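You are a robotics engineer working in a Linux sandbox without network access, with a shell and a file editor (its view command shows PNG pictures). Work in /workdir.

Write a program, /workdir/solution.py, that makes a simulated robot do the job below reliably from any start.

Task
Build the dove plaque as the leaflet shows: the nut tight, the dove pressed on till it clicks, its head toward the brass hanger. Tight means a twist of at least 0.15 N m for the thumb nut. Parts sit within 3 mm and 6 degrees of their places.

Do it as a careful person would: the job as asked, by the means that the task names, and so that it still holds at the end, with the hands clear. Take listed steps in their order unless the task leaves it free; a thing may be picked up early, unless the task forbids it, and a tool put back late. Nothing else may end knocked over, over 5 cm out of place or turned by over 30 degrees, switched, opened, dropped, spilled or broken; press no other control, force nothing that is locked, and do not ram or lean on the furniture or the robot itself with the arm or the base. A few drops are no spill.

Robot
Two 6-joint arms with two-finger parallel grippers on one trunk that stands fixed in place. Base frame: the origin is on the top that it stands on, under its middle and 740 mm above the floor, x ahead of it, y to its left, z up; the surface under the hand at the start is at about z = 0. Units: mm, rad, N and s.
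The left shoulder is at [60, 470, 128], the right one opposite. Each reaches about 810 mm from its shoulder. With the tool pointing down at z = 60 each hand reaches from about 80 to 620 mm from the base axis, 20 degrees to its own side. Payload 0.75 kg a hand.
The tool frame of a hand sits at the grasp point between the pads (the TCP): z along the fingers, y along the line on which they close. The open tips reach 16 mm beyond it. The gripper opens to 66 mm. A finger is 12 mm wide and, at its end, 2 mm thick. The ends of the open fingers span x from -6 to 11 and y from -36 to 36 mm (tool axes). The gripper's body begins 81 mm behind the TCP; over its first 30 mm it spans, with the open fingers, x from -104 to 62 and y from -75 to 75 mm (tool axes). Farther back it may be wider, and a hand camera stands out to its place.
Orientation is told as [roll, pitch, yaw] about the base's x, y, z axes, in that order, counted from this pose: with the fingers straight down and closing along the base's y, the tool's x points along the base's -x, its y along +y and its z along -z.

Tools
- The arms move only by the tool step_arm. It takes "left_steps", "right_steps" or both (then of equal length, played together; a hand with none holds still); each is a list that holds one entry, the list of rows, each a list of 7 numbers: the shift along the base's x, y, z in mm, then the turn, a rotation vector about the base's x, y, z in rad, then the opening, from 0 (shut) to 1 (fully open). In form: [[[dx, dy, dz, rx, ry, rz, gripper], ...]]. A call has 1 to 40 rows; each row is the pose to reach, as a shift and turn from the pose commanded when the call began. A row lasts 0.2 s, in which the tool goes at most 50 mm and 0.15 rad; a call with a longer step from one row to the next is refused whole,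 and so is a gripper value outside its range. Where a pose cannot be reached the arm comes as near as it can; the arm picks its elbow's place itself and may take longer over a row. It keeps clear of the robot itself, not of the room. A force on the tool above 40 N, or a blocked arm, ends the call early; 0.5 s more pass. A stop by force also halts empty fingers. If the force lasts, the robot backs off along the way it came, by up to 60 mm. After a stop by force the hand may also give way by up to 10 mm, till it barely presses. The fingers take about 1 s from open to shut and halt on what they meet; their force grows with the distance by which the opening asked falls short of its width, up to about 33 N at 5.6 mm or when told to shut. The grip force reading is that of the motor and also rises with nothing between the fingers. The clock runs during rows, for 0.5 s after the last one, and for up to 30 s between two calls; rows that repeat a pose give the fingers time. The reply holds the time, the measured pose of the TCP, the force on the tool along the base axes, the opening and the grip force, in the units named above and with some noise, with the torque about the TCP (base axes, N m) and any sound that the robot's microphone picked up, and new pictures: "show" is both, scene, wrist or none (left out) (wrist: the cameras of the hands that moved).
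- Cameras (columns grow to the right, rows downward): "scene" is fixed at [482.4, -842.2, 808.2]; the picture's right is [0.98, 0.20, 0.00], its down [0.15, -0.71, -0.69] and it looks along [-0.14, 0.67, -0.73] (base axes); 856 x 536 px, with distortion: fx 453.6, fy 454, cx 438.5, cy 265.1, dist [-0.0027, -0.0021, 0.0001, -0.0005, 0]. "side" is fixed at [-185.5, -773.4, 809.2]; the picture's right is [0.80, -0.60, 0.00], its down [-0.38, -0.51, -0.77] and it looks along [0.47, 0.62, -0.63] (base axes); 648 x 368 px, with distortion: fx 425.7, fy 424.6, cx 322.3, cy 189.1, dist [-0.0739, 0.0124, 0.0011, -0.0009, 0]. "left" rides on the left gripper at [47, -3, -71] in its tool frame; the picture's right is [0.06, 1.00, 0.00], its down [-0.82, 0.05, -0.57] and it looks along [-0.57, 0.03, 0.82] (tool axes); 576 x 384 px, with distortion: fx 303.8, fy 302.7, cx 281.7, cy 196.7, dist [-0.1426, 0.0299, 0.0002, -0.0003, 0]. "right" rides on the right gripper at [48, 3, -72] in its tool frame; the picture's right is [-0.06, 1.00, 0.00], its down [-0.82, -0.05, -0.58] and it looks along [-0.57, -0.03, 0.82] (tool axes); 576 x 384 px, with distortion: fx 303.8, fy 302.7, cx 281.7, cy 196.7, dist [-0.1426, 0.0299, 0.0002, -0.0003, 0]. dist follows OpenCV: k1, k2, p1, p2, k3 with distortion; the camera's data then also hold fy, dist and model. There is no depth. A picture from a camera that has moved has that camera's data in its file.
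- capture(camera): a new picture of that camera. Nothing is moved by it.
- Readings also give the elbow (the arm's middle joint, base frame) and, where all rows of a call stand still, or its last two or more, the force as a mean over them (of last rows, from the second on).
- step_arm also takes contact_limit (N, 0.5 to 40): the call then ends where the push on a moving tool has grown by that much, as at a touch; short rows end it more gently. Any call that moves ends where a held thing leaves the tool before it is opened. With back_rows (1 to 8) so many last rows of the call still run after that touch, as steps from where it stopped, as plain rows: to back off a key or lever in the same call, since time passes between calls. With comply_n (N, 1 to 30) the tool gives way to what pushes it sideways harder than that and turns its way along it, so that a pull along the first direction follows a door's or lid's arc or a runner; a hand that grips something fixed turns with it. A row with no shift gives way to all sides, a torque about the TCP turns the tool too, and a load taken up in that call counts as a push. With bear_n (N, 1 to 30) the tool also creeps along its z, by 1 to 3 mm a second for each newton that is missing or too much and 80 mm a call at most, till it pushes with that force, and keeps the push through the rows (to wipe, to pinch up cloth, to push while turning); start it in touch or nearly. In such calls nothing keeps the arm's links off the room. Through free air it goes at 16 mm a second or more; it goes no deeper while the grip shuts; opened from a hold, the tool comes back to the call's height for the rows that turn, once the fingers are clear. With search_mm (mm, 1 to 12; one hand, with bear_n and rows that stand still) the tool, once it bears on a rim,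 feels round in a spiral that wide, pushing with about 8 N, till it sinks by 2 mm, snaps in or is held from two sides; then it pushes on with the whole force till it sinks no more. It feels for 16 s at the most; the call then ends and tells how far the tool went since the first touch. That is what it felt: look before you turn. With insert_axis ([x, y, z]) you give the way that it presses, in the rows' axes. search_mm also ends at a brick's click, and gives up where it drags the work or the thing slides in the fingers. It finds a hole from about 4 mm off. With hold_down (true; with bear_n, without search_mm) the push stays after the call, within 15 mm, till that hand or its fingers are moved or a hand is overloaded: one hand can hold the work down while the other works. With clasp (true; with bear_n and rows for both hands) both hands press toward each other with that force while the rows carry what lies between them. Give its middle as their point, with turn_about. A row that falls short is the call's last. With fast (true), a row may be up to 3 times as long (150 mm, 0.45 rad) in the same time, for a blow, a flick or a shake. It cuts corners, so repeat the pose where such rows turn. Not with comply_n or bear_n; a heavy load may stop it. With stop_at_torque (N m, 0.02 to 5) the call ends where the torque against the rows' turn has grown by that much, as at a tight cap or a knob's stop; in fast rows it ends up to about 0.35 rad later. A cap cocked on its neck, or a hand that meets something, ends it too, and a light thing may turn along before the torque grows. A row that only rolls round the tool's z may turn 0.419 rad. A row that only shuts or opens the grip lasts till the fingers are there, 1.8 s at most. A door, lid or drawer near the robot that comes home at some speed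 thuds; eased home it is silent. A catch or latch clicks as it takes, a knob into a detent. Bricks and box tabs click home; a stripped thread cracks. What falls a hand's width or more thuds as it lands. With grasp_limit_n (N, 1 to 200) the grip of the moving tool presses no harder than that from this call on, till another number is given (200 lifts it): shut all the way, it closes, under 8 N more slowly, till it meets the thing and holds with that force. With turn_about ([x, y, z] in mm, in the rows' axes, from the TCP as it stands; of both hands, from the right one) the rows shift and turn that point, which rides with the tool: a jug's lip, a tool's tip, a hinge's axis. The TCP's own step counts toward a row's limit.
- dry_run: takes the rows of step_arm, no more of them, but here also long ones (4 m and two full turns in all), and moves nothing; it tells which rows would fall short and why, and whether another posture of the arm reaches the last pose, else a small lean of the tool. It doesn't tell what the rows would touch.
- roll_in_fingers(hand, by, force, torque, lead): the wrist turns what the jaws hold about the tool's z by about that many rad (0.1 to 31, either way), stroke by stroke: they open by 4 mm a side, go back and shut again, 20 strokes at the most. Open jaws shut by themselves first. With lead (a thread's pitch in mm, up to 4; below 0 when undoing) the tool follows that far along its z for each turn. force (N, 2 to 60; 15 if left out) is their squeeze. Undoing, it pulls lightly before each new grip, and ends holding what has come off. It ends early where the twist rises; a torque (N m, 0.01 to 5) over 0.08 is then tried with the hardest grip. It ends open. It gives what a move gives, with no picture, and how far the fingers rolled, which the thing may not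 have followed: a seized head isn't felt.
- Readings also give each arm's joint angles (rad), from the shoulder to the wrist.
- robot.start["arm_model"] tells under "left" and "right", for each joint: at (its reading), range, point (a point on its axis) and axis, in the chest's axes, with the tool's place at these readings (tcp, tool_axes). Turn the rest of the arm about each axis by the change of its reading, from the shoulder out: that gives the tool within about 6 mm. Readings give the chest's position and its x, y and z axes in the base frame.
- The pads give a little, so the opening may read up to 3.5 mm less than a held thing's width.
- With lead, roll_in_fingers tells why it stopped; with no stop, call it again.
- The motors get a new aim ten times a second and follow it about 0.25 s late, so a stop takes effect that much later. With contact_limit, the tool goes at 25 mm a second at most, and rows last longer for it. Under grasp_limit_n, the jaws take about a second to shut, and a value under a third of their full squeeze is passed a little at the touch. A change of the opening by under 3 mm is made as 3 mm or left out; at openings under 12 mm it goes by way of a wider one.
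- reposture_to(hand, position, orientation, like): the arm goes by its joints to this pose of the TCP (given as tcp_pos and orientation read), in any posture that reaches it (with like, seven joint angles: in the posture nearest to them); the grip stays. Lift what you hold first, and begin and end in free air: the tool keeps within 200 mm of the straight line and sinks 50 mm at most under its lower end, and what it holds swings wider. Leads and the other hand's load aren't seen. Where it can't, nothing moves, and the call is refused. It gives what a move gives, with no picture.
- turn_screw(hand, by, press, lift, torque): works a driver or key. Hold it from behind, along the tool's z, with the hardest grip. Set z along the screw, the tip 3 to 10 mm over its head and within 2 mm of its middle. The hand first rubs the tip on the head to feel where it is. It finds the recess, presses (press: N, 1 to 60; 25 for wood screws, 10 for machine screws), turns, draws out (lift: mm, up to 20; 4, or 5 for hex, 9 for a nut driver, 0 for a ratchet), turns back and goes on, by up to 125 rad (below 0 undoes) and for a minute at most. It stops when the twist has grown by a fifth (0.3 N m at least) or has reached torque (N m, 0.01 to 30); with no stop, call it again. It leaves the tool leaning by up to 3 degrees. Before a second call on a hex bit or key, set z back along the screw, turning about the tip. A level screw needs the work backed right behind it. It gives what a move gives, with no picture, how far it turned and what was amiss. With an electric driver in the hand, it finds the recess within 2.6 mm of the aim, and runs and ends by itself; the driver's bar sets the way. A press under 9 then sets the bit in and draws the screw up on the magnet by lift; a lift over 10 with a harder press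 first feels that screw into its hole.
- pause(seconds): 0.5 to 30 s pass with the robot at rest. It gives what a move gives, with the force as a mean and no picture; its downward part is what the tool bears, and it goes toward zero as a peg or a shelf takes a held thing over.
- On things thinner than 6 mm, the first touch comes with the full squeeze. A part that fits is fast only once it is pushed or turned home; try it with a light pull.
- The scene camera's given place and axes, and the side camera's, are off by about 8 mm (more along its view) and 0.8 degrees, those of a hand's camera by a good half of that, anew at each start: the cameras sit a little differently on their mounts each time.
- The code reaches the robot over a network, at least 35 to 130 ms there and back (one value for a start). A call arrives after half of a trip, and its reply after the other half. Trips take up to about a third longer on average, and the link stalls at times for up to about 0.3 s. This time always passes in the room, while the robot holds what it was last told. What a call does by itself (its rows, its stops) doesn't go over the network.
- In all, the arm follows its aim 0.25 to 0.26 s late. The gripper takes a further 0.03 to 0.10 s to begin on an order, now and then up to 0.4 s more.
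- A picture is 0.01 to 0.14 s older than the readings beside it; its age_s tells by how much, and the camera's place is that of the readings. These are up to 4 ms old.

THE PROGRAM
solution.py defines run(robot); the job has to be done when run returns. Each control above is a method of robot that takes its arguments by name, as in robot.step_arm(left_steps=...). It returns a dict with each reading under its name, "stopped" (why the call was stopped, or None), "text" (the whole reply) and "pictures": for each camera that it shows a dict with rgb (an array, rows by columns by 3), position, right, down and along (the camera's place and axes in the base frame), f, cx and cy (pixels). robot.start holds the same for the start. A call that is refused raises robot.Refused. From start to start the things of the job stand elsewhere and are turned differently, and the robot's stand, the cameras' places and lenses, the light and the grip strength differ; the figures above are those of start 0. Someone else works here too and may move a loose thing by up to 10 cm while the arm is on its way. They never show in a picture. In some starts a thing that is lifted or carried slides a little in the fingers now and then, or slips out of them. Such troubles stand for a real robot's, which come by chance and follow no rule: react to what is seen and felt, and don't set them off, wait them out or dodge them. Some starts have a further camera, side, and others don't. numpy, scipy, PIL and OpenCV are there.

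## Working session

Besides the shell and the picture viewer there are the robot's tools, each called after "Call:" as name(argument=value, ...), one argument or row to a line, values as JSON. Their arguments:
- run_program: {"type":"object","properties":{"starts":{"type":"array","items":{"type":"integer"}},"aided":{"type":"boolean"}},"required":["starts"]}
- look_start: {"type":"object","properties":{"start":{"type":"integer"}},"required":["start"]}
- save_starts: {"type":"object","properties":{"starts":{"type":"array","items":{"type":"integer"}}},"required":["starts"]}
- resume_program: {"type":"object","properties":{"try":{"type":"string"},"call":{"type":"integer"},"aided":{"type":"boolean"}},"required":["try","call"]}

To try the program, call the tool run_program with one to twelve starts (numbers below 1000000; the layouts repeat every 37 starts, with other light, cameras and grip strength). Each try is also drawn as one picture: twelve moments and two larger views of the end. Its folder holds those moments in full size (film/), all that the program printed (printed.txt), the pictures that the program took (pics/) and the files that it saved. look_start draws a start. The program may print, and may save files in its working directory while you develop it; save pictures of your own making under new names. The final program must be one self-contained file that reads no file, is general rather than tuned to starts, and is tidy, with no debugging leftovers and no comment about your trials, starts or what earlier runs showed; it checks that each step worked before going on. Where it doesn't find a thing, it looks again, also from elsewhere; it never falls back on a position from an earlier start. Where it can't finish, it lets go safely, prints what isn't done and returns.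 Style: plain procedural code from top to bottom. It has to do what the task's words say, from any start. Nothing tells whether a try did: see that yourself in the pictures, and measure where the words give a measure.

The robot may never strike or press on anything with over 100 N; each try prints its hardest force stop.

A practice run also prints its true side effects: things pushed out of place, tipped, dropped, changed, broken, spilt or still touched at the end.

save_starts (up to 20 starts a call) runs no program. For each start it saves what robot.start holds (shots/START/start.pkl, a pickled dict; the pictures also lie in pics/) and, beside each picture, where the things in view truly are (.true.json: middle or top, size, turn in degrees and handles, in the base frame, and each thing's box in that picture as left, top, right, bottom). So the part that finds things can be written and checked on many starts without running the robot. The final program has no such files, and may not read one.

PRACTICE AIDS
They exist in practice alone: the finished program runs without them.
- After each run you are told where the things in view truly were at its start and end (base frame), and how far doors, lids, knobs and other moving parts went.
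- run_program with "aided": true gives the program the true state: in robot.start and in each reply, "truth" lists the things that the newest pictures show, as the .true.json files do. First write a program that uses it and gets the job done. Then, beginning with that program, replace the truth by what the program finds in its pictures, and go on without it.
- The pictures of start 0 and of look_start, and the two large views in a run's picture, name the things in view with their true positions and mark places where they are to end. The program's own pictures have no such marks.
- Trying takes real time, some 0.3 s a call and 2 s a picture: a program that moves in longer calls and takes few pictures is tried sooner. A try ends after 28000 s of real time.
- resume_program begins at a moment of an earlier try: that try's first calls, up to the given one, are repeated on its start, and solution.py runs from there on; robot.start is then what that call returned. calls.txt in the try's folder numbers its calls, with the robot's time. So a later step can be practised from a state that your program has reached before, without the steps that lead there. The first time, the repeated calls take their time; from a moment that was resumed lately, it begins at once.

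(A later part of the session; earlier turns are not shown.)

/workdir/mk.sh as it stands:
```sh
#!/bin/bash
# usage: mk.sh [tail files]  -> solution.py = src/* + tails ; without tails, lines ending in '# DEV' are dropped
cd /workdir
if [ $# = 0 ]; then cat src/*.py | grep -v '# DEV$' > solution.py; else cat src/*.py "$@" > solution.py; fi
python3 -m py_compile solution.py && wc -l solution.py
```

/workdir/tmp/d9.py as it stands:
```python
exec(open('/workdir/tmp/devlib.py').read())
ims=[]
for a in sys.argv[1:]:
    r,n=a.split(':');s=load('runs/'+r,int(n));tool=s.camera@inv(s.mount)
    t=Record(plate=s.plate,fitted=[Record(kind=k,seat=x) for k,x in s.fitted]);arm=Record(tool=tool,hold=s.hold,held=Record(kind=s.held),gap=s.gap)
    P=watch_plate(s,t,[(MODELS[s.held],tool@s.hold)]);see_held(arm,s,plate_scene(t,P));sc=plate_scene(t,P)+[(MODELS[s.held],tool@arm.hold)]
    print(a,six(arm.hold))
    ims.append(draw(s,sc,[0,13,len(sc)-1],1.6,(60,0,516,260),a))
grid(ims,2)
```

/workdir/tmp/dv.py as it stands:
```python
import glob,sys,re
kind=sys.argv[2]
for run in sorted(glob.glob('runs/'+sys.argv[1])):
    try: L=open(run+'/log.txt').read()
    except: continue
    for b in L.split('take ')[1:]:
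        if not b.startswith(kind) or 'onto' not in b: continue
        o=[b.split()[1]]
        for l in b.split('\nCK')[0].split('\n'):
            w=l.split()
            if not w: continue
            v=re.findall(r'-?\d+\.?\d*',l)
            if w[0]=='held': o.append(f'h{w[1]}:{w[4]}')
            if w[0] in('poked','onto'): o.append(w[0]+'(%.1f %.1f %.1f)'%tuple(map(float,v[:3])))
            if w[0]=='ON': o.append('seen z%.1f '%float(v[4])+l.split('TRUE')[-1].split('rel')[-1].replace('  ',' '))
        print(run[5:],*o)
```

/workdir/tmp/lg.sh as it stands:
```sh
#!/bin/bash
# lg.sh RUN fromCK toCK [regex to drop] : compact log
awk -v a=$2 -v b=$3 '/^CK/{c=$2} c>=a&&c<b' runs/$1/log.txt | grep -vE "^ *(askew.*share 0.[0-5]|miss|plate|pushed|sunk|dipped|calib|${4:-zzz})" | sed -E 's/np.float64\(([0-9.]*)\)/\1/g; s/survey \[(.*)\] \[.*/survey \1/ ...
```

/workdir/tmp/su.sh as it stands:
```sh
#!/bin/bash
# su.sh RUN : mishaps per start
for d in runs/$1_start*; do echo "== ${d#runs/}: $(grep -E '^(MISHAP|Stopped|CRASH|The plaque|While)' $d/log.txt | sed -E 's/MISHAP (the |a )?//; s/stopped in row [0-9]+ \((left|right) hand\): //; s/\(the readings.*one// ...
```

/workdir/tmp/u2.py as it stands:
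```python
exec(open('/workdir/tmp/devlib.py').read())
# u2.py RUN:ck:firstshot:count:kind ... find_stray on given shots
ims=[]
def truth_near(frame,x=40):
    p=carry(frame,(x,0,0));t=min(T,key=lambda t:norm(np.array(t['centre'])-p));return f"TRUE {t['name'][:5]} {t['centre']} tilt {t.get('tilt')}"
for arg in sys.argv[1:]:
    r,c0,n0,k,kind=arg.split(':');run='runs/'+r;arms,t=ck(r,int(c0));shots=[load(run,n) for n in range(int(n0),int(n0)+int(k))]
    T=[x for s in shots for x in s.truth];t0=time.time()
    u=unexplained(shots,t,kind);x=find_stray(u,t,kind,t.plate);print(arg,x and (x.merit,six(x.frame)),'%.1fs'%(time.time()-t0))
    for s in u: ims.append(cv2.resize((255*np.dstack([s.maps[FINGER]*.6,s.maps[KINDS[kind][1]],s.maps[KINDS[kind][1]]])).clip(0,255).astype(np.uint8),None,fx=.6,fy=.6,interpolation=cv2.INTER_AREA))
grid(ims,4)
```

Call:
resume_program(
  try="040_start18",
  call=1085,
  aided=true,
)

```text
start 18: the program ran to its end; ended at 2289 s after 116 calls; force stops 0; side effects: none; picture: runs/042_start18/film.png
truly, at the start (base frame, mm): back plate middle [328.0, -56.0, 31.0], turned -104.0 degrees; long ray middle [252.0, 334.0, 6.0], turned -97.0 degrees; long ray middle [57.0, 198.0, 6.0], turned 144.0 degrees; long ray middle [190.0, 110.0, 6.0], turned -8.0 degrees; long ray middle [290.0, 212.0, 6.0], turned -174.0 degrees; long ray middle [498.0, 336.0, 6.0], turned -113.0 degrees; long ray middle [395.0, 305.0, 6.0], turned 125.0 degrees; short ray middle [243.0, -288.0, 6.0], turned 157.0 degrees; short ray middle [530.0, -421.0, 6.0], turned 0.0 degrees; short ray middle [237.0, -365.0, 6.0], turned -146.0 degrees; short ray middle [509.0, -270.0, 6.0], turned 98.0 degrees; short ray middle [437.0, -329.0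, 6.0], turned 13.0 degrees; short ray middle [65.0, -292.0, 6.0], turned -107.0 degrees; clamp disc middle [380.0, -545.0, 9.0], turned 30.0 degrees; thumb nut middle [413.0, -227.0, 6.0], turned -76.0 degrees; wooden dove middle [390.0, 473.0, 9.0], turned 85.0 degrees
truly, at the end (base frame, mm): back plate middle [245.0, -13.0, 31.0], turned -103.0 degrees; long ray middle [204.0, -93.0, 15.0], turned -103.0 degrees; long ray middle [308.0, 16.0, 15.0], turned 16.0 degrees; long ray middle [287.0, -69.0, 15.0], turned -44.0 degrees; long ray middle [244.0, 77.0, 15.0], turned 76.0 degrees; long ray middle [140.0, -34.0, 15.0], turned -163.0 degrees; long ray middle [161.0, 52.0, 15.0], turned 137.0 degrees; short ray middle [245.0, -77.0, 15.0], turned -73.0 degrees; short ray middle [294.0, -25.0, 15.0], turned -13.0 degrees; short ray middle [154.0, 8.0, 15.0], turned 167.0 degrees; short ray middle [175.0, -60.0, 15.0], turned -133.0 degrees; short ray middle [204.0, 60.0, 15.0], turned 106.0 degrees; short ray middle [273.0, 45.0, 15.0], turned 48.0 degrees; clamp disc middle [224.0, -9.0, 30.0], turned 126.0 degrees; thumb nut middle [224.0, -8.0, 44.0], turned -92.0 degrees; wooden dove middle [190.0, 242.0, 9.0], turned -104.0 degrees
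```

```bash
cd /workdir; tmp/lg.sh 042_start18 1085 9999 'fingers|hanger|miss' | cut -c1-130 | head -50;grep -B1 "  held" runs/042_start18/log.txt | grep plate | awk '{printf "%s:%s/%s ", $2,$4,$6}'; python3 tmp/d9.py 042_start18:273 042_start18:275
```

```text
CK 1085 14 t 2026
 aside dove [194 241 0. 0. 0. -0.24]
take dove left [193 241 0. 0. 0. -0.24] [0. 0. 0. 0. 0. 0.] call 1091
 see dove 272 0.79 n 157 [0.15 -2.09 0.74 0.29 -0.63 -7.5]
 askew dove 272 0.86 n 340 tilt 0.01 toned 0.98 [195 238 6.92] TRUE woode z 9.0 tilt 0 r 249
 down [-0.39 -1.52 0.52] reach 268 5.3
 gap 21 [-0.21 -1.23 0.41]
 held 274 0.58 0.58 n 59 [0.73 0.23 0. -0.89 11 -2.13] 21
TRY 0 0 TRUE z [73, 96] tilt 2 plateyaw -14 rel [0.77 -0.67 1.]
 poked [0.08 -0.15 -0.07 0.04 -2.23 -0.11] 5.0
 poked [0.29 -0.44 -0.17 2.34 1.6 0.85] 15
 poked [0.21 -1.11 0.06 -3.65 2.07 1.87] 15
 poked [-0.78 0.68 -0.81 7.75 6.15 -0.17] 14
 onto [-0.69 1.97 -6.12 13 10 1.88] 0.7
 held 275 0.54 0.54 n 56 [-0.04 -0.05 0.01 -0.45 17 -3.09] 21
TRY 0 0 TRUE z [72, 93] tilt 1 plateyaw -13 rel [0.24 -2.52 -1.]
 poked [-0.01 -0.3 -0.3 -0.9 -1.49 2.64] 9.7
 poked [0.27 -0.63 -0.4 2.64 5.21 2.63] 11
 poked [0.69 -1.53 -0.38 -0.37 5.45 3.58] 10
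 poked [0.93 -1.42 -0.36 -3.32 6.68 5.55] 10
 onto [-0.98 0.89 -7.25 12 18 0.76] 2.0
 held 276 0.59 0.59 n 60 [0.05 0.08 0.01 -0.78 3.57 3.07] 21
TRY 0 0 TRUE z [72, 96] tilt 2 plateyaw -13 rel [2.94 -0.87 -1.]
 poked [-0.05 -0.26 -0.22 -3.72 -2.74 -1.47] 9.7
 poked [0.24 -0.38 -0.34 0.61 0.88 -2.43] 6.7
 poked [0.03 -0.39 -0.32 -3.14 5.25 2.5] 8.8
 poked [-0.15 -0.22 -0.42 -2.93 7.18 0.5] 11
 onto [-1.13 0.69 -6.06 5.62 13 0.71] 5.0
 held 277 0.58 0.58 n 58 [-0.01 -0.04 -0. 0. 15 -2.84] 21
TRY 0 0 TRUE z [70, 91] tilt 1 plateyaw -13 rel [-0.21 -0.57 -1.]
 poked [1.06 0.37 -0.15 0.79 -0.78 -0.86] 10
 poked [1.13 0.35 -0.17 4.6 -3.03 -0.72] 6.6
 poked [2.13 -0.83 -0.24 0.59 -2.71 1.11] 10
 poked [1.68 -0.05 -0.56 2.8 0.14 2.19] 8.5
 poked [1.78 0.36 -0.64 0.24 5.24 1.09] 15
 poked [1.72 1.82 -0.48 10 7.51 2.37] 7.2
 onto [-1.73 0.03 -7.13 13 15 -5.49] 6.0
 held 278 0.58 0.58 n 59 [0.12 0.03 0.01 -2.69 -4.45 1.9] 21
TRY 0 0 TRUE z [68, 91] tilt 2 plateyaw -13 rel [0.76 -0.34 -1.]
 poked [0.07 0.2 -0.96 3.75 1.21 0.89] 4.5
 onto [-0.75 1.23 -6.8 14 9.37 1.25] 0.7
 held 279 0.58 0.58 n 58 [-0.03 -0.01 0.01 -1.38 3.58 -0.57] 21
TRY 0 0 TRUE z [74, 96] tilt 1 plateyaw -13 rel [1.21 -2.29 -1.]
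 onto [-0.51 1.76 -6.14 8.08 5.85 -2.23] 0.4
Stopped, because test done. Not done: 1 x dove to be put on
 aside dove [194 241 0. 0. 0. -0.24]
274:0.72/173 275:0.73/176 276:0.65/157 277:0.69/175 278:0.64/158 279:0.69/162 Traceback (most recent call last):
  File "/workdir/tmp/d9.py", line 6, in <module>
    P=watch_plate(s,t,[(MODELS[s.held],tool@s.hold)]);see_held(arm,s,plate_scene(t,P));sc=plate_scene(t,P)+[(MODELS[s.held],tool@arm.hold)]
                        ~~~~~~^^^^^^^^
KeyError: None
```

View /workdir/tmp/a.png

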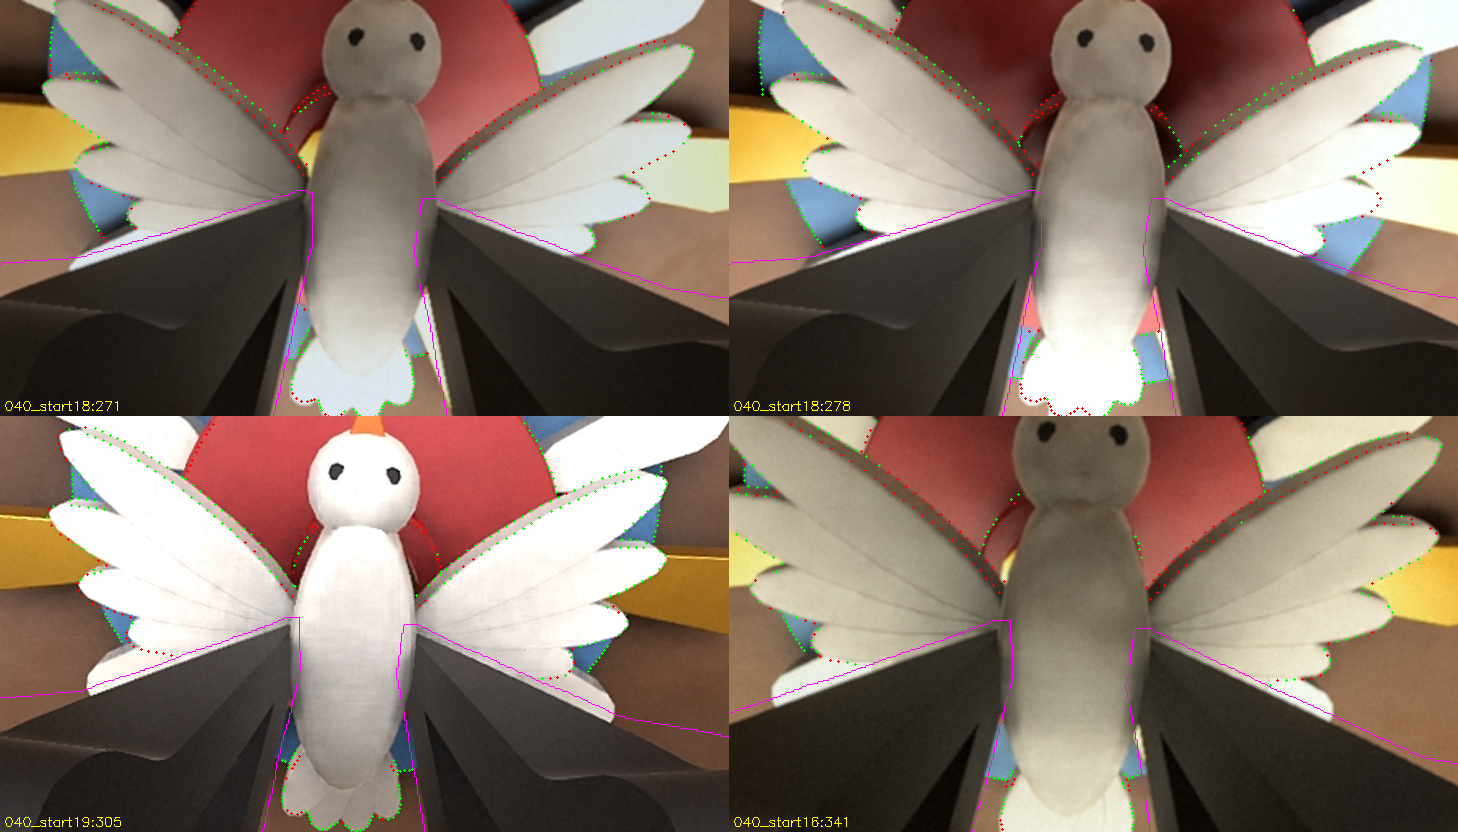

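```bash
cd /workdir; ./mk.sh dev/log.py
```

```text
2147 solution.py
```

Call:
run_program(
  starts=[82,94,96,97,98,99,100,138,102,103,105,106],
  aided=true,
)

```text
start 82: the program ran to its end; ended at 1649 s after 832 calls; force stops 0; side effects: none; picture: runs/043_start82/film.png
truly, at the start (base frame, mm): back plate middle [367.0, 84.0, 31.0], turned -106.0 degrees; long ray middle [276.0, 248.0, 6.0], turned -23.0 degrees; long ray middle [448.0, 510.0, 6.0], turned -28.0 degrees; long ray middle [257.0, 344.0, 6.0], turned 143.0 degrees; long ray middle [454.0, 229.0, 6.0], turned -34.0 degrees; long ray middle [569.0, 358.0, 6.0], turned -95.0 degrees; long ray middle [408.0, 404.0, 6.0], turned -130.0 degrees; short ray middle [179.0, -379.0, 6.0], turned -6.0 degrees; short ray middle [262.0, -223.0, 6.0], turned -73.0 degrees; short ray middle [384.0, -86.0, 6.0], turned -53.0 degrees; short ray middle [266.0, -75.0, 6.0], turned -25.0 degrees; short ray middle [25.0, -102.0, 6.0], turned -70.0 degrees; short ray middle [159.0, -185.0, 6.0], turned 166.0 degrees; clamp disc middle [356.0, -287.0, 9.0], turned 78.0 degrees; thumb nut middle [162.0, -109.0, 6.0], turned -84.0 degrees; wooden dove middle [623.0, 511.0, 9.0], turned -61.0 degrees
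truly, at the end (base frame, mm): back plate middle [227.0, -3.0, 31.0], turned -102.0 degrees; long ray middle [224.0, 87.0, 15.0], turned 78.0 degrees; long ray middle [141.0, 60.0, 15.0], turned 138.0 degrees; long ray middle [122.0, -26.0, 15.0], turned -162.0 degrees; long ray middle [271.0, -58.0, 15.0], turned -42.0 degrees; long ray middle [188.0, -85.0, 15.0], turned -102.0 degrees; long ray middle [289.0, 28.0, 15.0], turned 18.0 degrees; short ray middle [275.0, -14.0, 15.0], turned -11.0 degrees; short ray middle [135.0, 16.0, 15.0], turned 167.0 degrees; short ray middle [183.0, 69.0, 15.0], turned 109.0 degrees; short ray middle [158.0, -52.0, 15.0], turned -132.0 degrees; short ray middle [254.0, 54.0, 15.0], turned 48.0 degrees; short ray middle [228.0, -67.0, 15.0], turned -72.0 degrees; clamp disc middle [205.0, 1.0, 30.0], turned 142.0 degrees; thumb nut middle [206.0, 1.0, 44.0], turned -121.0 degrees; wooden dove middle [203.0, 2.0, 62.0], turned -103.0 degrees

start 94: the program ran to its end; ended at 1676 s after 931 calls; force stops 0; side effects: none; picture: runs/043_start94/film.png
truly, at the start (base frame, mm): back plate middle [213.0, -64.0, 31.0], turned 96.0 degrees; long ray middle [187.0, 128.0, 6.0], turned -158.0 degrees; long ray middle [103.0, 311.0, 6.0], turned 33.0 degrees; long ray middle [183.0, 200.0, 6.0], turned -8.0 degrees; long ray middle [322.0, 131.0, 6.0], turned -26.0 degrees; long ray middle [480.0, 91.0, 6.0], turned -80.0 degrees; long ray middle [400.0, 197.0, 6.0], turned -1.0 degrees; short ray middle [198.0, -258.0, 6.0], turned 91.0 degrees; short ray middle [276.0, -267.0, 6.0], turned -124.0 degrees; short ray middle [306.0, -427.0, 6.0], turned 133.0 degrees; short ray middle [357.0, -326.0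, 6.0], turned -162.0 degrees; short ray middle [193.0, -359.0, 6.0], turned -96.0 degrees; short ray middle [56.0, -258.0, 6.0], turned -64.0 degrees; clamp disc middle [322.0, -567.0, 9.0], turned 49.0 degrees; thumb nut middle [185.0, -473.0, 6.0], turned 117.0 degrees; wooden dove middle [279.0, 387.0, 9.0], turned 133.0 degrees
truly, at the end (base frame, mm): back plate middle [201.0, 6.0, 31.0], turned 81.0 degrees; long ray middle [237.0, 89.0, 15.0], turned 80.0 degrees; long ray middle [305.0, 33.0, 15.0], turned 20.0 degrees; long ray middle [156.0, 58.0, 15.0], turned 140.0 degrees; long ray middle [291.0, -53.0, 15.0], turned -39.0 degrees; long ray middle [209.0, -84.0, 15.0], turned -99.0 degrees; long ray middle [141.0, -29.0, 15.0], turned -159.0 degrees; short ray middle [249.0, -65.0, 15.0], turned -68.0 degrees; short ray middle [152.0, 14.0, 15.0], turned 171.0 degrees; short ray middle [177.0, -53.0, 15.0], turned -130.0 degrees; short ray middle [293.0, -9.0, 15.0], turned -10.0 degrees; short ray middle [268.0, 58.0, 15.0], turned 50.0 degrees; short ray middle [197.0, 70.0, 15.0], turned 111.0 degrees; clamp disc middle [223.0, 2.0, 30.0], turned 140.0 degrees; thumb nut middle [223.0, 3.0, 44.0], turned 170.0 degrees; wooden dove middle [225.0, 2.0, 62.0], turned 80.0 degrees

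start 96: the program ran to its end; ended at 1880 s after 945 calls; force stops 0; side effects: none; picture: runs/043_start96/film.png
truly, at the start (base frame, mm): back plate middle [464.0, -108.0, 31.0], turned 180.0 degrees; long ray middle [296.0, 146.0, 6.0], turned 156.0 degrees; long ray middle [270.0, -48.0, 6.0], turned 139.0 degrees; long ray middle [362.0, 225.0, 6.0], turned -17.0 degrees; long ray middle [504.0, 66.0, 6.0], turned 169.0 degrees; long ray middle [265.0, 329.0, 6.0], turned 125.0 degrees; long ray middle [491.0, 220.0, 6.0], turned 66.0 degrees; short ray middle [532.0, -318.0, 6.0], turned 86.0 degrees; short ray middle [368.0, -454.0, 6.0], turned -145.0 degrees; short ray middle [311.0, -296.0, 6.0], turned -120.0 degrees; short ray middle [229.0, -338.0, 6.0], turned -146.0 degrees; short ray middle [287.0, -149.0, 6.0], turned 10.0 degrees; short ray middle [389.0, -368.0, 6.0], turned 6.0 degrees; clamp disc middle [473.0, -568.0, 9.0], turned -10.0 degrees; thumb nut middle [383.0, -310.0, 6.0], turned -28.0 degrees; wooden dove middle [477.0, 378.0, 9.0], turned -63.0 degrees
truly, at the end (base frame, mm): back plate middle [207.0, -28.0, 31.0], turned 173.0 degrees; long ray middle [122.0, 5.0, 15.0], turned 174.0 degrees; long ray middle [157.0, -76.0, 15.0], turned -126.0 degrees; long ray middle [174.0, 75.0, 15.0], turned 114.0 degrees; long ray middle [244.0, -86.0, 15.0], turned -66.0 degrees; long ray middle [262.0, 64.0, 15.0], turned 53.0 degrees; long ray middle [297.0, -16.0, 15.0], turned -7.0 degrees; short ray middle [144.0, -34.0, 15.0], turned -157.0 degrees; short ray middle [267.0, -49.0, 15.0], turned -36.0 degrees; short ray middle [218.0, 66.0, 15.0], turned 83.0 degrees; short ray middle [201.0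, -77.0, 15.0], turned -96.0 degrees; short ray middle [277.0, 23.0, 15.0], turned 23.0 degrees; short ray middle [152.0, 37.0, 15.0], turned 143.0 degrees; clamp disc middle [209.0, -6.0, 30.0], turned 63.0 degrees; thumb nut middle [209.0, -6.0, 44.0], turned -88.0 degrees; wooden dove middle [210.0, -3.0, 62.0], turned 173.0 degrees

start 97: the program ran to its end; ended at 1889 s after 982 calls; force stops 0; side effects: none; picture: runs/043_start97/film.png
truly, at the start (base frame, mm): back plate middle [338.0, -24.0, 31.0], turned -103.0 degrees; long ray middle [217.0, 195.0, 6.0], turned 105.0 degrees; long ray middle [632.0, 249.0, 6.0], turned 23.0 degrees; long ray middle [246.0, 304.0, 6.0], turned -32.0 degrees; long ray middle [388.0, 147.0, 6.0], turned -33.0 degrees; long ray middle [501.0, 186.0, 6.0], turned -14.0 degrees; long ray middle [499.0, 286.0, 6.0], turned -16.0 degrees; short ray middle [134.0, 29.0, 6.0], turned -89.0 degrees; short ray middle [110.0, -101.0, 6.0], turned 142.0 degrees; short ray middle [101.0, -257.0, 6.0], turned 166.0 degrees; short ray middle [200.0, -274.0, 6.0], turned -47.0 degrees; short ray middle [396.0, -253.0, 6.0], turned -109.0 degrees; short ray middle [151.0, -366.0, 6.0], turned 173.0 degrees; clamp disc middle [365.0, -440.0, 9.0], turned 126.0 degrees; thumb nut middle [305.0, -216.0, 6.0], turned -162.0 degrees; wooden dove middle [323.0, 429.0, 9.0], turned -114.0 degrees
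truly, at the end (base frame, mm): back plate middle [237.0, 1.0, 31.0], turned -102.0 degrees; long ray middle [198.0, -80.0, 15.0], turned -102.0 degrees; long ray middle [299.0, 32.0, 15.0], turned 18.0 degrees; long ray middle [150.0, 64.0, 15.0], turned 138.0 degrees; long ray middle [281.0, -53.0, 15.0], turned -42.0 degrees; long ray middle [133.0, -22.0, 15.0], turned -162.0 degrees; long ray middle [233.0, 91.0, 15.0], turned 78.0 degrees; short ray middle [145.0, 20.0, 15.0], turned 168.0 degrees; short ray middle [285.0, -9.0, 15.0], turned -12.0 degrees; short ray middle [238.0, -63.0, 15.0], turned -72.0 degrees; short ray middle [168.0, -47.0, 15.0], turned -132.0 degrees; short ray middle [193.0, 74.0, 15.0], turned 108.0 degrees; short ray middle [263.0, 59.0, 15.0], turned 48.0 degrees; clamp disc middle [215.0, 6.0, 30.0], turned -160.0 degrees; thumb nut middle [216.0, 5.0, 44.0], turned -159.0 degrees; wooden dove middle [213.0, 6.0, 62.0], turned -102.0 degrees

start 98: the program ran to its end; ended at 1797 s after 947 calls; force stops 0; side effects: none; picture: runs/043_start98/film.png
truly, at the start (base frame, mm): back plate middle [334.0, -3.0, 31.0], turned -94.0 degrees; long ray middle [154.0, 84.0, 6.0], turned 31.0 degrees; long ray middle [243.0, 409.0, 6.0], turned 162.0 degrees; long ray middle [230.0, 187.0, 6.0], turned 170.0 degrees; long ray middle [362.0, 146.0, 6.0], turned 22.0 degrees; long ray middle [403.0, 221.0, 6.0], turned -4.0 degrees; long ray middle [275.0, 296.0, 6.0], turned 1.0 degrees; short ray middle [485.0, -413.0, 6.0], turned -56.0 degrees; short ray middle [54.0, -271.0, 6.0], turned 39.0 degrees; short ray middle [207.0, -212.0, 6.0], turned -80.0 degrees; short ray middle [392.0, -461.0,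 6.0], turned 123.0 degrees; short ray middle [329.0, -299.0, 6.0], turned 145.0 degrees; short ray middle [446.0, -308.0, 6.0], turned -20.0 degrees; clamp disc middle [221.0, -511.0, 9.0], turned 177.0 degrees; thumb nut middle [77.0, -55.0, 6.0], turned 36.0 degrees; wooden dove middle [400.0, 398.0, 9.0], turned 88.0 degrees
truly, at the end (base frame, mm): back plate middle [245.0, -10.0, 31.0], turned -104.0 degrees; long ray middle [161.0, 57.0, 15.0], turned 136.0 degrees; long ray middle [245.0, 80.0, 15.0], turned 76.0 degrees; long ray middle [308.0, 19.0, 15.0], turned 16.0 degrees; long ray middle [140.0, -28.0, 15.0], turned -164.0 degrees; long ray middle [286.0, -66.0, 15.0], turned -45.0 degrees; long ray middle [203.0, -89.0, 15.0], turned -104.0 degrees; short ray middle [243.0, -73.0, 15.0], turned -74.0 degrees; short ray middle [154.0, 14.0, 15.0], turned 165.0 degrees; short ray middle [274.0, 47.0, 15.0], turned 46.0 degrees; short ray middle [174.0, -56.0, 15.0], turned -134.0 degrees; short ray middle [204.0, 65.0, 15.0], turned 106.0 degrees; short ray middle [293.0, -22.0, 15.0], turned -14.0 degrees; clamp disc middle [224.0, -5.0, 30.0], turned -63.0 degrees; thumb nut middle [223.0, -4.0, 44.0], turned 3.0 degrees; wooden dove middle [221.0, -4.0, 62.0], turned -104.0 degrees

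start 99: the program ran to its end; ended at 1519 s after 831 calls; force stops 0; side effects: none; picture: runs/043_start99/film.png
truly, at the start (base frame, mm): back plate middle [378.0, -95.0, 31.0], turned -85.0 degrees; long ray middle [126.0, -70.0, 6.0], turned -80.0 degrees; long ray middle [247.0, 61.0, 6.0], turned 53.0 degrees; long ray middle [223.0, 251.0, 6.0], turned 66.0 degrees; long ray middle [458.0, 117.0, 6.0], turned -84.0 degrees; long ray middle [387.0, 87.0, 6.0], turned -87.0 degrees; long ray middle [366.0, 178.0, 6.0], turned -176.0 degrees; short ray middle [206.0, -253.0, 6.0], turned 89.0 degrees; short ray middle [274.0, -342.0, 6.0], turned -11.0 degrees; short ray middle [283.0, -438.0, 6.0], turned 21.0 degrees; short ray middle [340.0, -237.0, 6.0], turned -9.0 degrees; short ray middle [339.0, -516.0, 6.0], turned -125.0 degrees; short ray middle [392.0, -309.0, 6.0], turned 3.0 degrees; clamp disc middle [524.0, -441.0, 9.0], turned -75.0 degrees; thumb nut middle [158.0, -380.0, 6.0], turned -83.0 degrees; wooden dove middle [495.0, 320.0, 9.0], turned -61.0 degrees
truly, at the end (base frame, mm): back plate middle [245.0, -9.0, 31.0], turned -93.0 degrees; long ray middle [145.0, -47.0, 15.0], turned -153.0 degrees; long ray middle [219.0, -95.0, 15.0], turned -92.0 degrees; long ray middle [227.0, 80.0, 15.0], turned 87.0 degrees; long ray middle [149.0, 40.0, 15.0], turned 147.0 degrees; long ray middle [301.0, 32.0, 15.0], turned 26.0 degrees; long ray middle [296.0, -55.0, 15.0], turned -33.0 degrees; short ray middle [184.0, -68.0, 15.0], turned -123.0 degrees; short ray middle [191.0, 57.0, 15.0], turned 116.0 degrees; short ray middle [295.0, -10.0, 15.0], turned -1.0 degrees; short ray middle [262.0, 53.0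, 15.0], turned 57.0 degrees; short ray middle [152.0, -4.0, 15.0], turned 176.0 degrees; short ray middle [255.0, -71.0, 15.0], turned -63.0 degrees; clamp disc middle [223.0, -8.0, 30.0], turned 11.0 degrees; thumb nut middle [223.0, -7.0, 44.0], turned -78.0 degrees; wooden dove middle [221.0, -7.0, 62.0], turned -93.0 degrees

start 100: the program ran to its end; ended at 1899 s after 1007 calls; force stops 0; side effects: none; picture: runs/043_start100/film.png
truly, at the start (base frame, mm): back plate middle [403.0, 33.0, 31.0], turned -100.0 degrees; long ray middle [223.0, 114.0, 6.0], turned -147.0 degrees; long ray middle [146.0, 291.0, 6.0], turned -93.0 degrees; long ray middle [315.0, 373.0, 6.0], turned -46.0 degrees; long ray middle [478.0, 191.0, 6.0], turned 125.0 degrees; long ray middle [338.0, 243.0, 6.0], turned 50.0 degrees; long ray middle [563.0, 300.0, 6.0], turned -28.0 degrees; short ray middle [228.0, -87.0, 6.0], turned 170.0 degrees; short ray middle [452.0, -146.0, 6.0], turned -98.0 degrees; short ray middle [140.0, -223.0, 6.0], turned 111.0 degrees; short ray middle [377.0, -113.0, 6.0], turned -6.0 degrees; short ray middle [346.0, -312.0, 6.0], turned 151.0 degrees; short ray middle [412.0, -227.0, 6.0], turned -178.0 degrees; clamp disc middle [392.0, -460.0, 9.0], turned -69.0 degrees; thumb nut middle [178.0, -326.0, 6.0], turned -137.0 degrees; wooden dove middle [570.0, 452.0, 9.0], turned 36.0 degrees
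truly, at the end (base frame, mm): back plate middle [241.0, 6.0, 31.0], turned -100.0 degrees; long ray middle [286.0, -47.0, 15.0], turned -40.0 degrees; long ray middle [234.0, 96.0, 15.0], turned 80.0 degrees; long ray middle [151.0, 65.0, 15.0], turned 141.0 degrees; long ray middle [204.0, -77.0, 15.0], turned -100.0 degrees; long ray middle [137.0, -21.0, 15.0], turned -160.0 degrees; long ray middle [301.0, 40.0, 15.0], turned 20.0 degrees; short ray middle [173.0, -45.0, 15.0], turned -129.0 degrees; short ray middle [194.0, 77.0, 15.0], turned 109.0 degrees; short ray middle [289.0, -2.0, 15.0], turned -8.0 degrees; short ray middle [265.0, 66.0, 15.0], turned 51.0 degrees; short ray middle [244.0, -57.0, 15.0], turned -70.0 degrees; short ray middle [148.0, 21.0, 15.0], turned 170.0 degrees; clamp disc middle [218.0, 9.0, 30.0], turned 7.0 degrees; thumb nut middle [219.0, 9.0, 44.0], turned -123.0 degrees; wooden dove middle [217.0, 10.0, 62.0], turned -100.0 degrees

start 138: the program ran to its end; ended at 1978 s after 1214 calls; force stops 0; side effects: none; picture: runs/043_start138/film.png
truly, at the start (base frame, mm): back plate middle [236.0, -13.0, 31.0], turned -102.0 degrees; long ray middle [48.0, 105.0, 6.0], turned -145.0 degrees; long ray middle [80.0, 329.0, 6.0], turned -26.0 degrees; long ray middle [235.0, 318.0, 6.0], turned 1.0 degrees; long ray middle [369.0, 138.0, 6.0], turned -150.0 degrees; long ray middle [401.0, 325.0, 6.0], turned -36.0 degrees; long ray middle [281.0, 254.0, 6.0], turned 177.0 degrees; short ray middle [340.0, -177.0, 6.0], turned -18.0 degrees; short ray middle [-44.0, -158.0, 6.0], turned -52.0 degrees; short ray middle [325.0, -451.0, 6.0], turned 83.0 degrees; short ray middle [252.0, -186.0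, 6.0], turned 105.0 degrees; short ray middle [33.0, -346.0, 6.0], turned -11.0 degrees; short ray middle [472.0, -285.0, 6.0], turned 2.0 degrees; clamp disc middle [209.0, -371.0, 9.0], turned 97.0 degrees; thumb nut middle [160.0, -248.0, 6.0], turned -113.0 degrees; wooden dove middle [446.0, 464.0, 9.0], turned 23.0 degrees
truly, at the end (base frame, mm): back plate middle [235.0, -8.0, 31.0], turned -102.0 degrees; long ray middle [297.0, 24.0, 15.0], turned 18.0 degrees; long ray middle [279.0, -62.0, 15.0], turned -43.0 degrees; long ray middle [232.0, 82.0, 15.0], turned 78.0 degrees; long ray middle [196.0, -89.0, 15.0], turned -102.0 degrees; long ray middle [148.0, 54.0, 15.0], turned 139.0 degrees; long ray middle [131.0, -31.0, 15.0], turned -162.0 degrees; short ray middle [284.0, -17.0, 15.0], turned -11.0 degrees; short ray middle [166.0, -57.0, 15.0], turned -132.0 degrees; short ray middle [192.0, 65.0, 15.0], turned 108.0 degrees; short ray middle [144.0, 11.0, 15.0], turned 168.0 degrees; short ray middle [33.0, -346.0, 6.0], turned -11.0 degrees; short ray middle [237.0, -71.0, 15.0], turned -72.0 degrees; clamp disc middle [209.0, -371.0, 9.0], turned 97.0 degrees; thumb nut middle [160.0, -248.0, 6.0], turned -113.0 degrees; wooden dove middle [446.0, 464.0, 9.0], turned 23.0 degrees

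start 102: the program ran to its end; ended at 1382 s after 556 calls; force stops 0; side effects: none; picture: runs/043_start102/film.png
truly, at the start (base frame, mm): back plate middle [472.0, -29.0, 31.0], turned 85.0 degrees; long ray middle [338.0, 178.0, 6.0], turned -26.0 degrees; long ray middle [243.0, 162.0, 6.0], turned -85.0 degrees; long ray middle [153.0, 231.0, 6.0], turned -113.0 degrees; long ray middle [494.0, 162.0, 6.0], turned -163.0 degrees; long ray middle [581.0, 300.0, 6.0], turned -63.0 degrees; long ray middle [356.0, 302.0, 6.0], turned 29.0 degrees; short ray middle [251.0, -230.0, 6.0], turned 89.0 degrees; short ray middle [315.0, -406.0, 6.0], turned 2.0 degrees; short ray middle [202.0, -284.0, 6.0], turned 116.0 degrees; short ray middle [585.0, -371.0, 6.0], turned 2.0 degrees; short ray middle [346.0, -316.0, 6.0], turned 25.0 degrees; short ray middle [408.0, -209.0, 6.0], turned -131.0 degrees; clamp disc middle [459.0, -436.0, 9.0], turned 86.0 degrees; thumb nut middle [609.0, -537.0, 6.0], turned 47.0 degrees; wooden dove middle [523.0, 459.0, 9.0], turned 80.0 degrees
truly, at the end (base frame, mm): back plate middle [472.0, -29.0, 31.0], turned 85.0 degrees; long ray middle [338.0, 178.0, 6.0], turned -26.0 degrees; long ray middle [63.0, 200.0, 6.0], turned -132.0 degrees; long ray middle [153.0, 231.0, 6.0], turned -113.0 degrees; long ray middle [494.0, 162.0, 6.0], turned -163.0 degrees; long ray middle [581.0, 300.0, 6.0], turned -63.0 degrees; long ray middle [356.0, 302.0, 6.0], turned 29.0 degrees; short ray middle [251.0, -230.0, 6.0], turned 89.0 degrees; short ray middle [315.0, -406.0, 6.0], turned 2.0 degrees; short ray middle [202.0, -284.0, 6.0], turned 116.0 degrees; short ray middle [585.0, -371.0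, 6.0], turned 2.0 degrees; short ray middle [346.0, -316.0, 6.0], turned 25.0 degrees; short ray middle [408.0, -209.0, 6.0], turned -131.0 degrees; clamp disc middle [459.0, -436.0, 9.0], turned 86.0 degrees; thumb nut middle [609.0, -537.0, 6.0], turned 47.0 degrees; wooden dove middle [523.0, 459.0, 9.0], turned 80.0 degrees

start 103: the program ran to its end; ended at 1662 s after 832 calls; force stops 0; side effects: none; picture: runs/043_start103/film.png
truly, at the start (base frame, mm): back plate middle [320.0, -53.0, 31.0], turned -104.0 degrees; long ray middle [565.0, 207.0, 6.0], turned 59.0 degrees; long ray middle [199.0, 211.0, 6.0], turned -19.0 degrees; long ray middle [220.0, 322.0, 6.0], turned 63.0 degrees; long ray middle [443.0, 62.0, 6.0], turned 1.0 degrees; long ray middle [328.0, 119.0, 6.0], turned -154.0 degrees; long ray middle [441.0, 179.0, 6.0], turned -25.0 degrees; short ray middle [327.0, -386.0, 6.0], turned -14.0 degrees; short ray middle [208.0, -168.0, 6.0], turned -170.0 degrees; short ray middle [286.0, -279.0, 6.0], turned -129.0 degrees; short ray middle [114.0, -10.0, 6.0], turned -73.0 degrees; short ray middle [211.0, -435.0, 6.0], turned 28.0 degrees; short ray middle [122.0, -260.0, 6.0], turned 50.0 degrees; clamp disc middle [400.0, -515.0, 9.0], turned 132.0 degrees; thumb nut middle [301.0, -197.0, 6.0], turned 169.0 degrees; wooden dove middle [392.0, 399.0, 9.0], turned 16.0 degrees
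truly, at the end (base frame, mm): back plate middle [240.0, 4.0, 31.0], turned -106.0 degrees; long ray middle [158.0, 72.0, 15.0], turned 134.0 degrees; long ray middle [280.0, -52.0, 15.0], turned -45.0 degrees; long ray middle [134.0, -11.0, 15.0], turned -166.0 degrees; long ray middle [243.0, 94.0, 15.0], turned 74.0 degrees; long ray middle [304.0, 31.0, 15.0], turned 14.0 degrees; long ray middle [195.0, -75.0, 15.0], turned -105.0 degrees; short ray middle [236.0, -59.0, 15.0], turned -76.0 degrees; short ray middle [288.0, -9.0, 15.0], turned -15.0 degrees; short ray middle [167.0, -40.0, 15.0], turned -136.0 degrees; short ray middle [150.0, 29.0, 15.0], turned 165.0 degrees; short ray middle [201.0, 79.0, 15.0], turned 104.0 degrees; short ray middle [270.0, 60.0, 15.0], turned 45.0 degrees; clamp disc middle [219.0, 10.0, 30.0], turned -158.0 degrees; thumb nut middle [219.0, 10.0, 44.0], turned -174.0 degrees; wooden dove middle [216.0, 10.0, 62.0], turned -106.0 degrees

start 105: the program ran to its end; ended at 1798 s after 939 calls; force stops 0; side effects: none; picture: runs/043_start105/film.png
truly, at the start (base frame, mm): back plate middle [349.0, -81.0, 31.0], turned -98.0 degrees; long ray middle [309.0, 191.0, 6.0], turned -41.0 degrees; long ray middle [137.0, 64.0, 6.0], turned 137.0 degrees; long ray middle [383.0, 450.0, 6.0], turned -4.0 degrees; long ray middle [436.0, 92.0, 6.0], turned -2.0 degrees; long ray middle [577.0, 160.0, 6.0], turned -137.0 degrees; long ray middle [302.0, 93.0, 6.0], turned -25.0 degrees; short ray middle [247.0, -219.0, 6.0], turned -121.0 degrees; short ray middle [238.0, -377.0, 6.0], turned -111.0 degrees; short ray middle [98.0, -304.0, 6.0], turned -160.0 degrees; short ray middle [407.0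, -253.0, 6.0], turned 18.0 degrees; short ray middle [315.0, -551.0, 6.0], turned -88.0 degrees; short ray middle [319.0, -329.0, 6.0], turned -150.0 degrees; clamp disc middle [429.0, -451.0, 9.0], turned 172.0 degrees; thumb nut middle [272.0, -465.0, 6.0], turned -179.0 degrees; wooden dove middle [381.0, 313.0, 9.0], turned -15.0 degrees
truly, at the end (base frame, mm): back plate middle [249.0, -14.0, 31.0], turned -99.0 degrees; long ray middle [215.0, -97.0, 15.0], turned -98.0 degrees; long ray middle [146.0, -42.0, 15.0], turned -159.0 degrees; long ray middle [296.0, -65.0, 15.0], turned -38.0 degrees; long ray middle [160.0, 45.0, 15.0], turned 141.0 degrees; long ray middle [309.0, 21.0, 15.0], turned 21.0 degrees; long ray middle [242.0, 76.0, 15.0], turned 81.0 degrees; short ray middle [299.0, -21.0, 15.0], turned -8.0 degrees; short ray middle [157.0, 1.0, 15.0], turned 170.0 degrees; short ray middle [273.0, 46.0, 15.0], turned 51.0 degrees; short ray middle [182.0, -66.0, 15.0], turned -129.0 degrees; short ray middle [254.0, -78.0, 15.0], turned -69.0 degrees; short ray middle [202.0, 57.0, 15.0], turned 112.0 degrees; clamp disc middle [227.0, -11.0, 30.0], turned -114.0 degrees; thumb nut middle [228.0, -10.0, 44.0], turned -121.0 degrees; wooden dove middle [225.0, -10.0, 62.0], turned -99.0 degrees

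start 106: the program ran to its end; ended at 1501 s after 817 calls; force stops 0; side effects: none; picture: runs/043_start106/film.png
truly, at the start (base frame, mm): back plate middle [392.0, -81.0, 31.0], turned -85.0 degrees; long ray middle [146.0, 13.0, 6.0], turned 152.0 degrees; long ray middle [234.0, 207.0, 6.0], turned 150.0 degrees; long ray middle [328.0, 265.0, 6.0], turned -68.0 degrees; long ray middle [429.0, 86.0, 6.0], turned -141.0 degrees; long ray middle [286.0, 78.0, 6.0], turned 4.0 degrees; long ray middle [215.0, 312.0, 6.0], turned -13.0 degrees; short ray middle [360.0, -329.0, 6.0], turned 22.0 degrees; short ray middle [304.0, -396.0, 6.0], turned 17.0 degrees; short ray middle [380.0, -241.0, 6.0], turned 2.0 degrees; short ray middle [531.0, -277.0, 6.0], turned -61.0 degrees; short ray middle [467.0, -265.0, 6.0], turned 80.0 degrees; short ray middle [337.0, -524.0, 6.0], turned -58.0 degrees; clamp disc middle [206.0, -234.0, 9.0], turned 172.0 degrees; thumb nut middle [431.0, -496.0, 6.0], turned -2.0 degrees; wooden dove middle [557.0, 364.0, 9.0], turned -159.0 degrees
truly, at the end (base frame, mm): back plate middle [216.0, -21.0, 31.0], turned -148.0 degrees; long ray middle [130.0, -49.0, 15.0], turned -148.0 degrees; long ray middle [279.0, 44.0, 15.0], turned 32.0 degrees; long ray middle [127.0, 38.0, 15.0], turned 153.0 degrees; long ray middle [282.0, -43.0, 15.0], turned -28.0 degrees; long ray middle [207.0, -90.0, 15.0], turned -88.0 degrees; long ray middle [202.0, 85.0, 15.0], turned 92.0 degrees; short ray middle [166.0, 58.0, 15.0], turned 123.0 degrees; short ray middle [171.0, -66.0, 15.0], turned -117.0 degrees; short ray middle [276.0, 0.0, 15.0], turned 2.0 degrees; short ray middle [133.0, -5.0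, 15.0], turned -178.0 degrees; short ray middle [238.0, 61.0, 15.0], turned 62.0 degrees; short ray middle [242.0, -63.0, 15.0], turned -58.0 degrees; clamp disc middle [204.0, -3.0, 30.0], turned 151.0 degrees; thumb nut middle [205.0, -3.0, 44.0], turned -36.0 degrees; wooden dove middle [203.0, -1.0, 62.0], turned -148.0 degrees
```

```bash
cd /workdir; tmp/su.sh 043
```

```text
== 043_start100: long notflat@205;long notflat@267;long notflat@392;back plate is not where it was@901;fingers did not shut on the dove@943;The plaque is built.;
== 043_start102: plate cannot be reached@82;plate cannot be reached@132;plate cannot be reached@177;plate cannot be reached@214;plate cannot be reached@277;plate cannot be reached@322;plate cannot be reached@357;plate cannot be reached@406;plate cannot be reached@452;plate cannot be reached@487;plate cannot be reached@554;Stopped, because the plate cannot be reached. ;
== 043_start103: long notflat@136;long notflat@217;The plaque is built.;
== 043_start105: long notflat@157;long notflat@275;long is not where it was@360;The plaque is built.;
== 043_start106: The plaque is built.;
== 043_start138: short cannot be reached@467;short cannot be reached@541;short cannot be reached@616;short cannot be reached@691;short cannot be reached@765;short cannot be reached@840;short cannot be reached@915;short cannot be reached@989;short cannot be reached@1064;short cannot be reached@1139;short cannot be reached@1213;Stopped, because the short cannot be reached. ;
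== 043_start82: long notflat@257;dove is not where it was@763;The plaque is built.;
== 043_start94: long notflat@157;long notflat@349;nut cannot be reached@669;The plaque is built.;
== 043_start96: fingers did not shut on the short@86;long notflat@320;The plaque is built.;
== 043_start97: long cannot be put in as it is held@180;long cannot be put in as it is held@303;fingers did not shut on the short@418; held thing left the tool@629;The plaque is built.;
== 043_start98: fingers did not shut on the long@81;long notflat@174;long otherwise@179;long notflat@259;long otherwise@264;long notflat@380;disc cannot be put on as it is held@698;The plaque is built.;
== 043_start99: fingers did not shut on the long@168;The plaque is built.;
```

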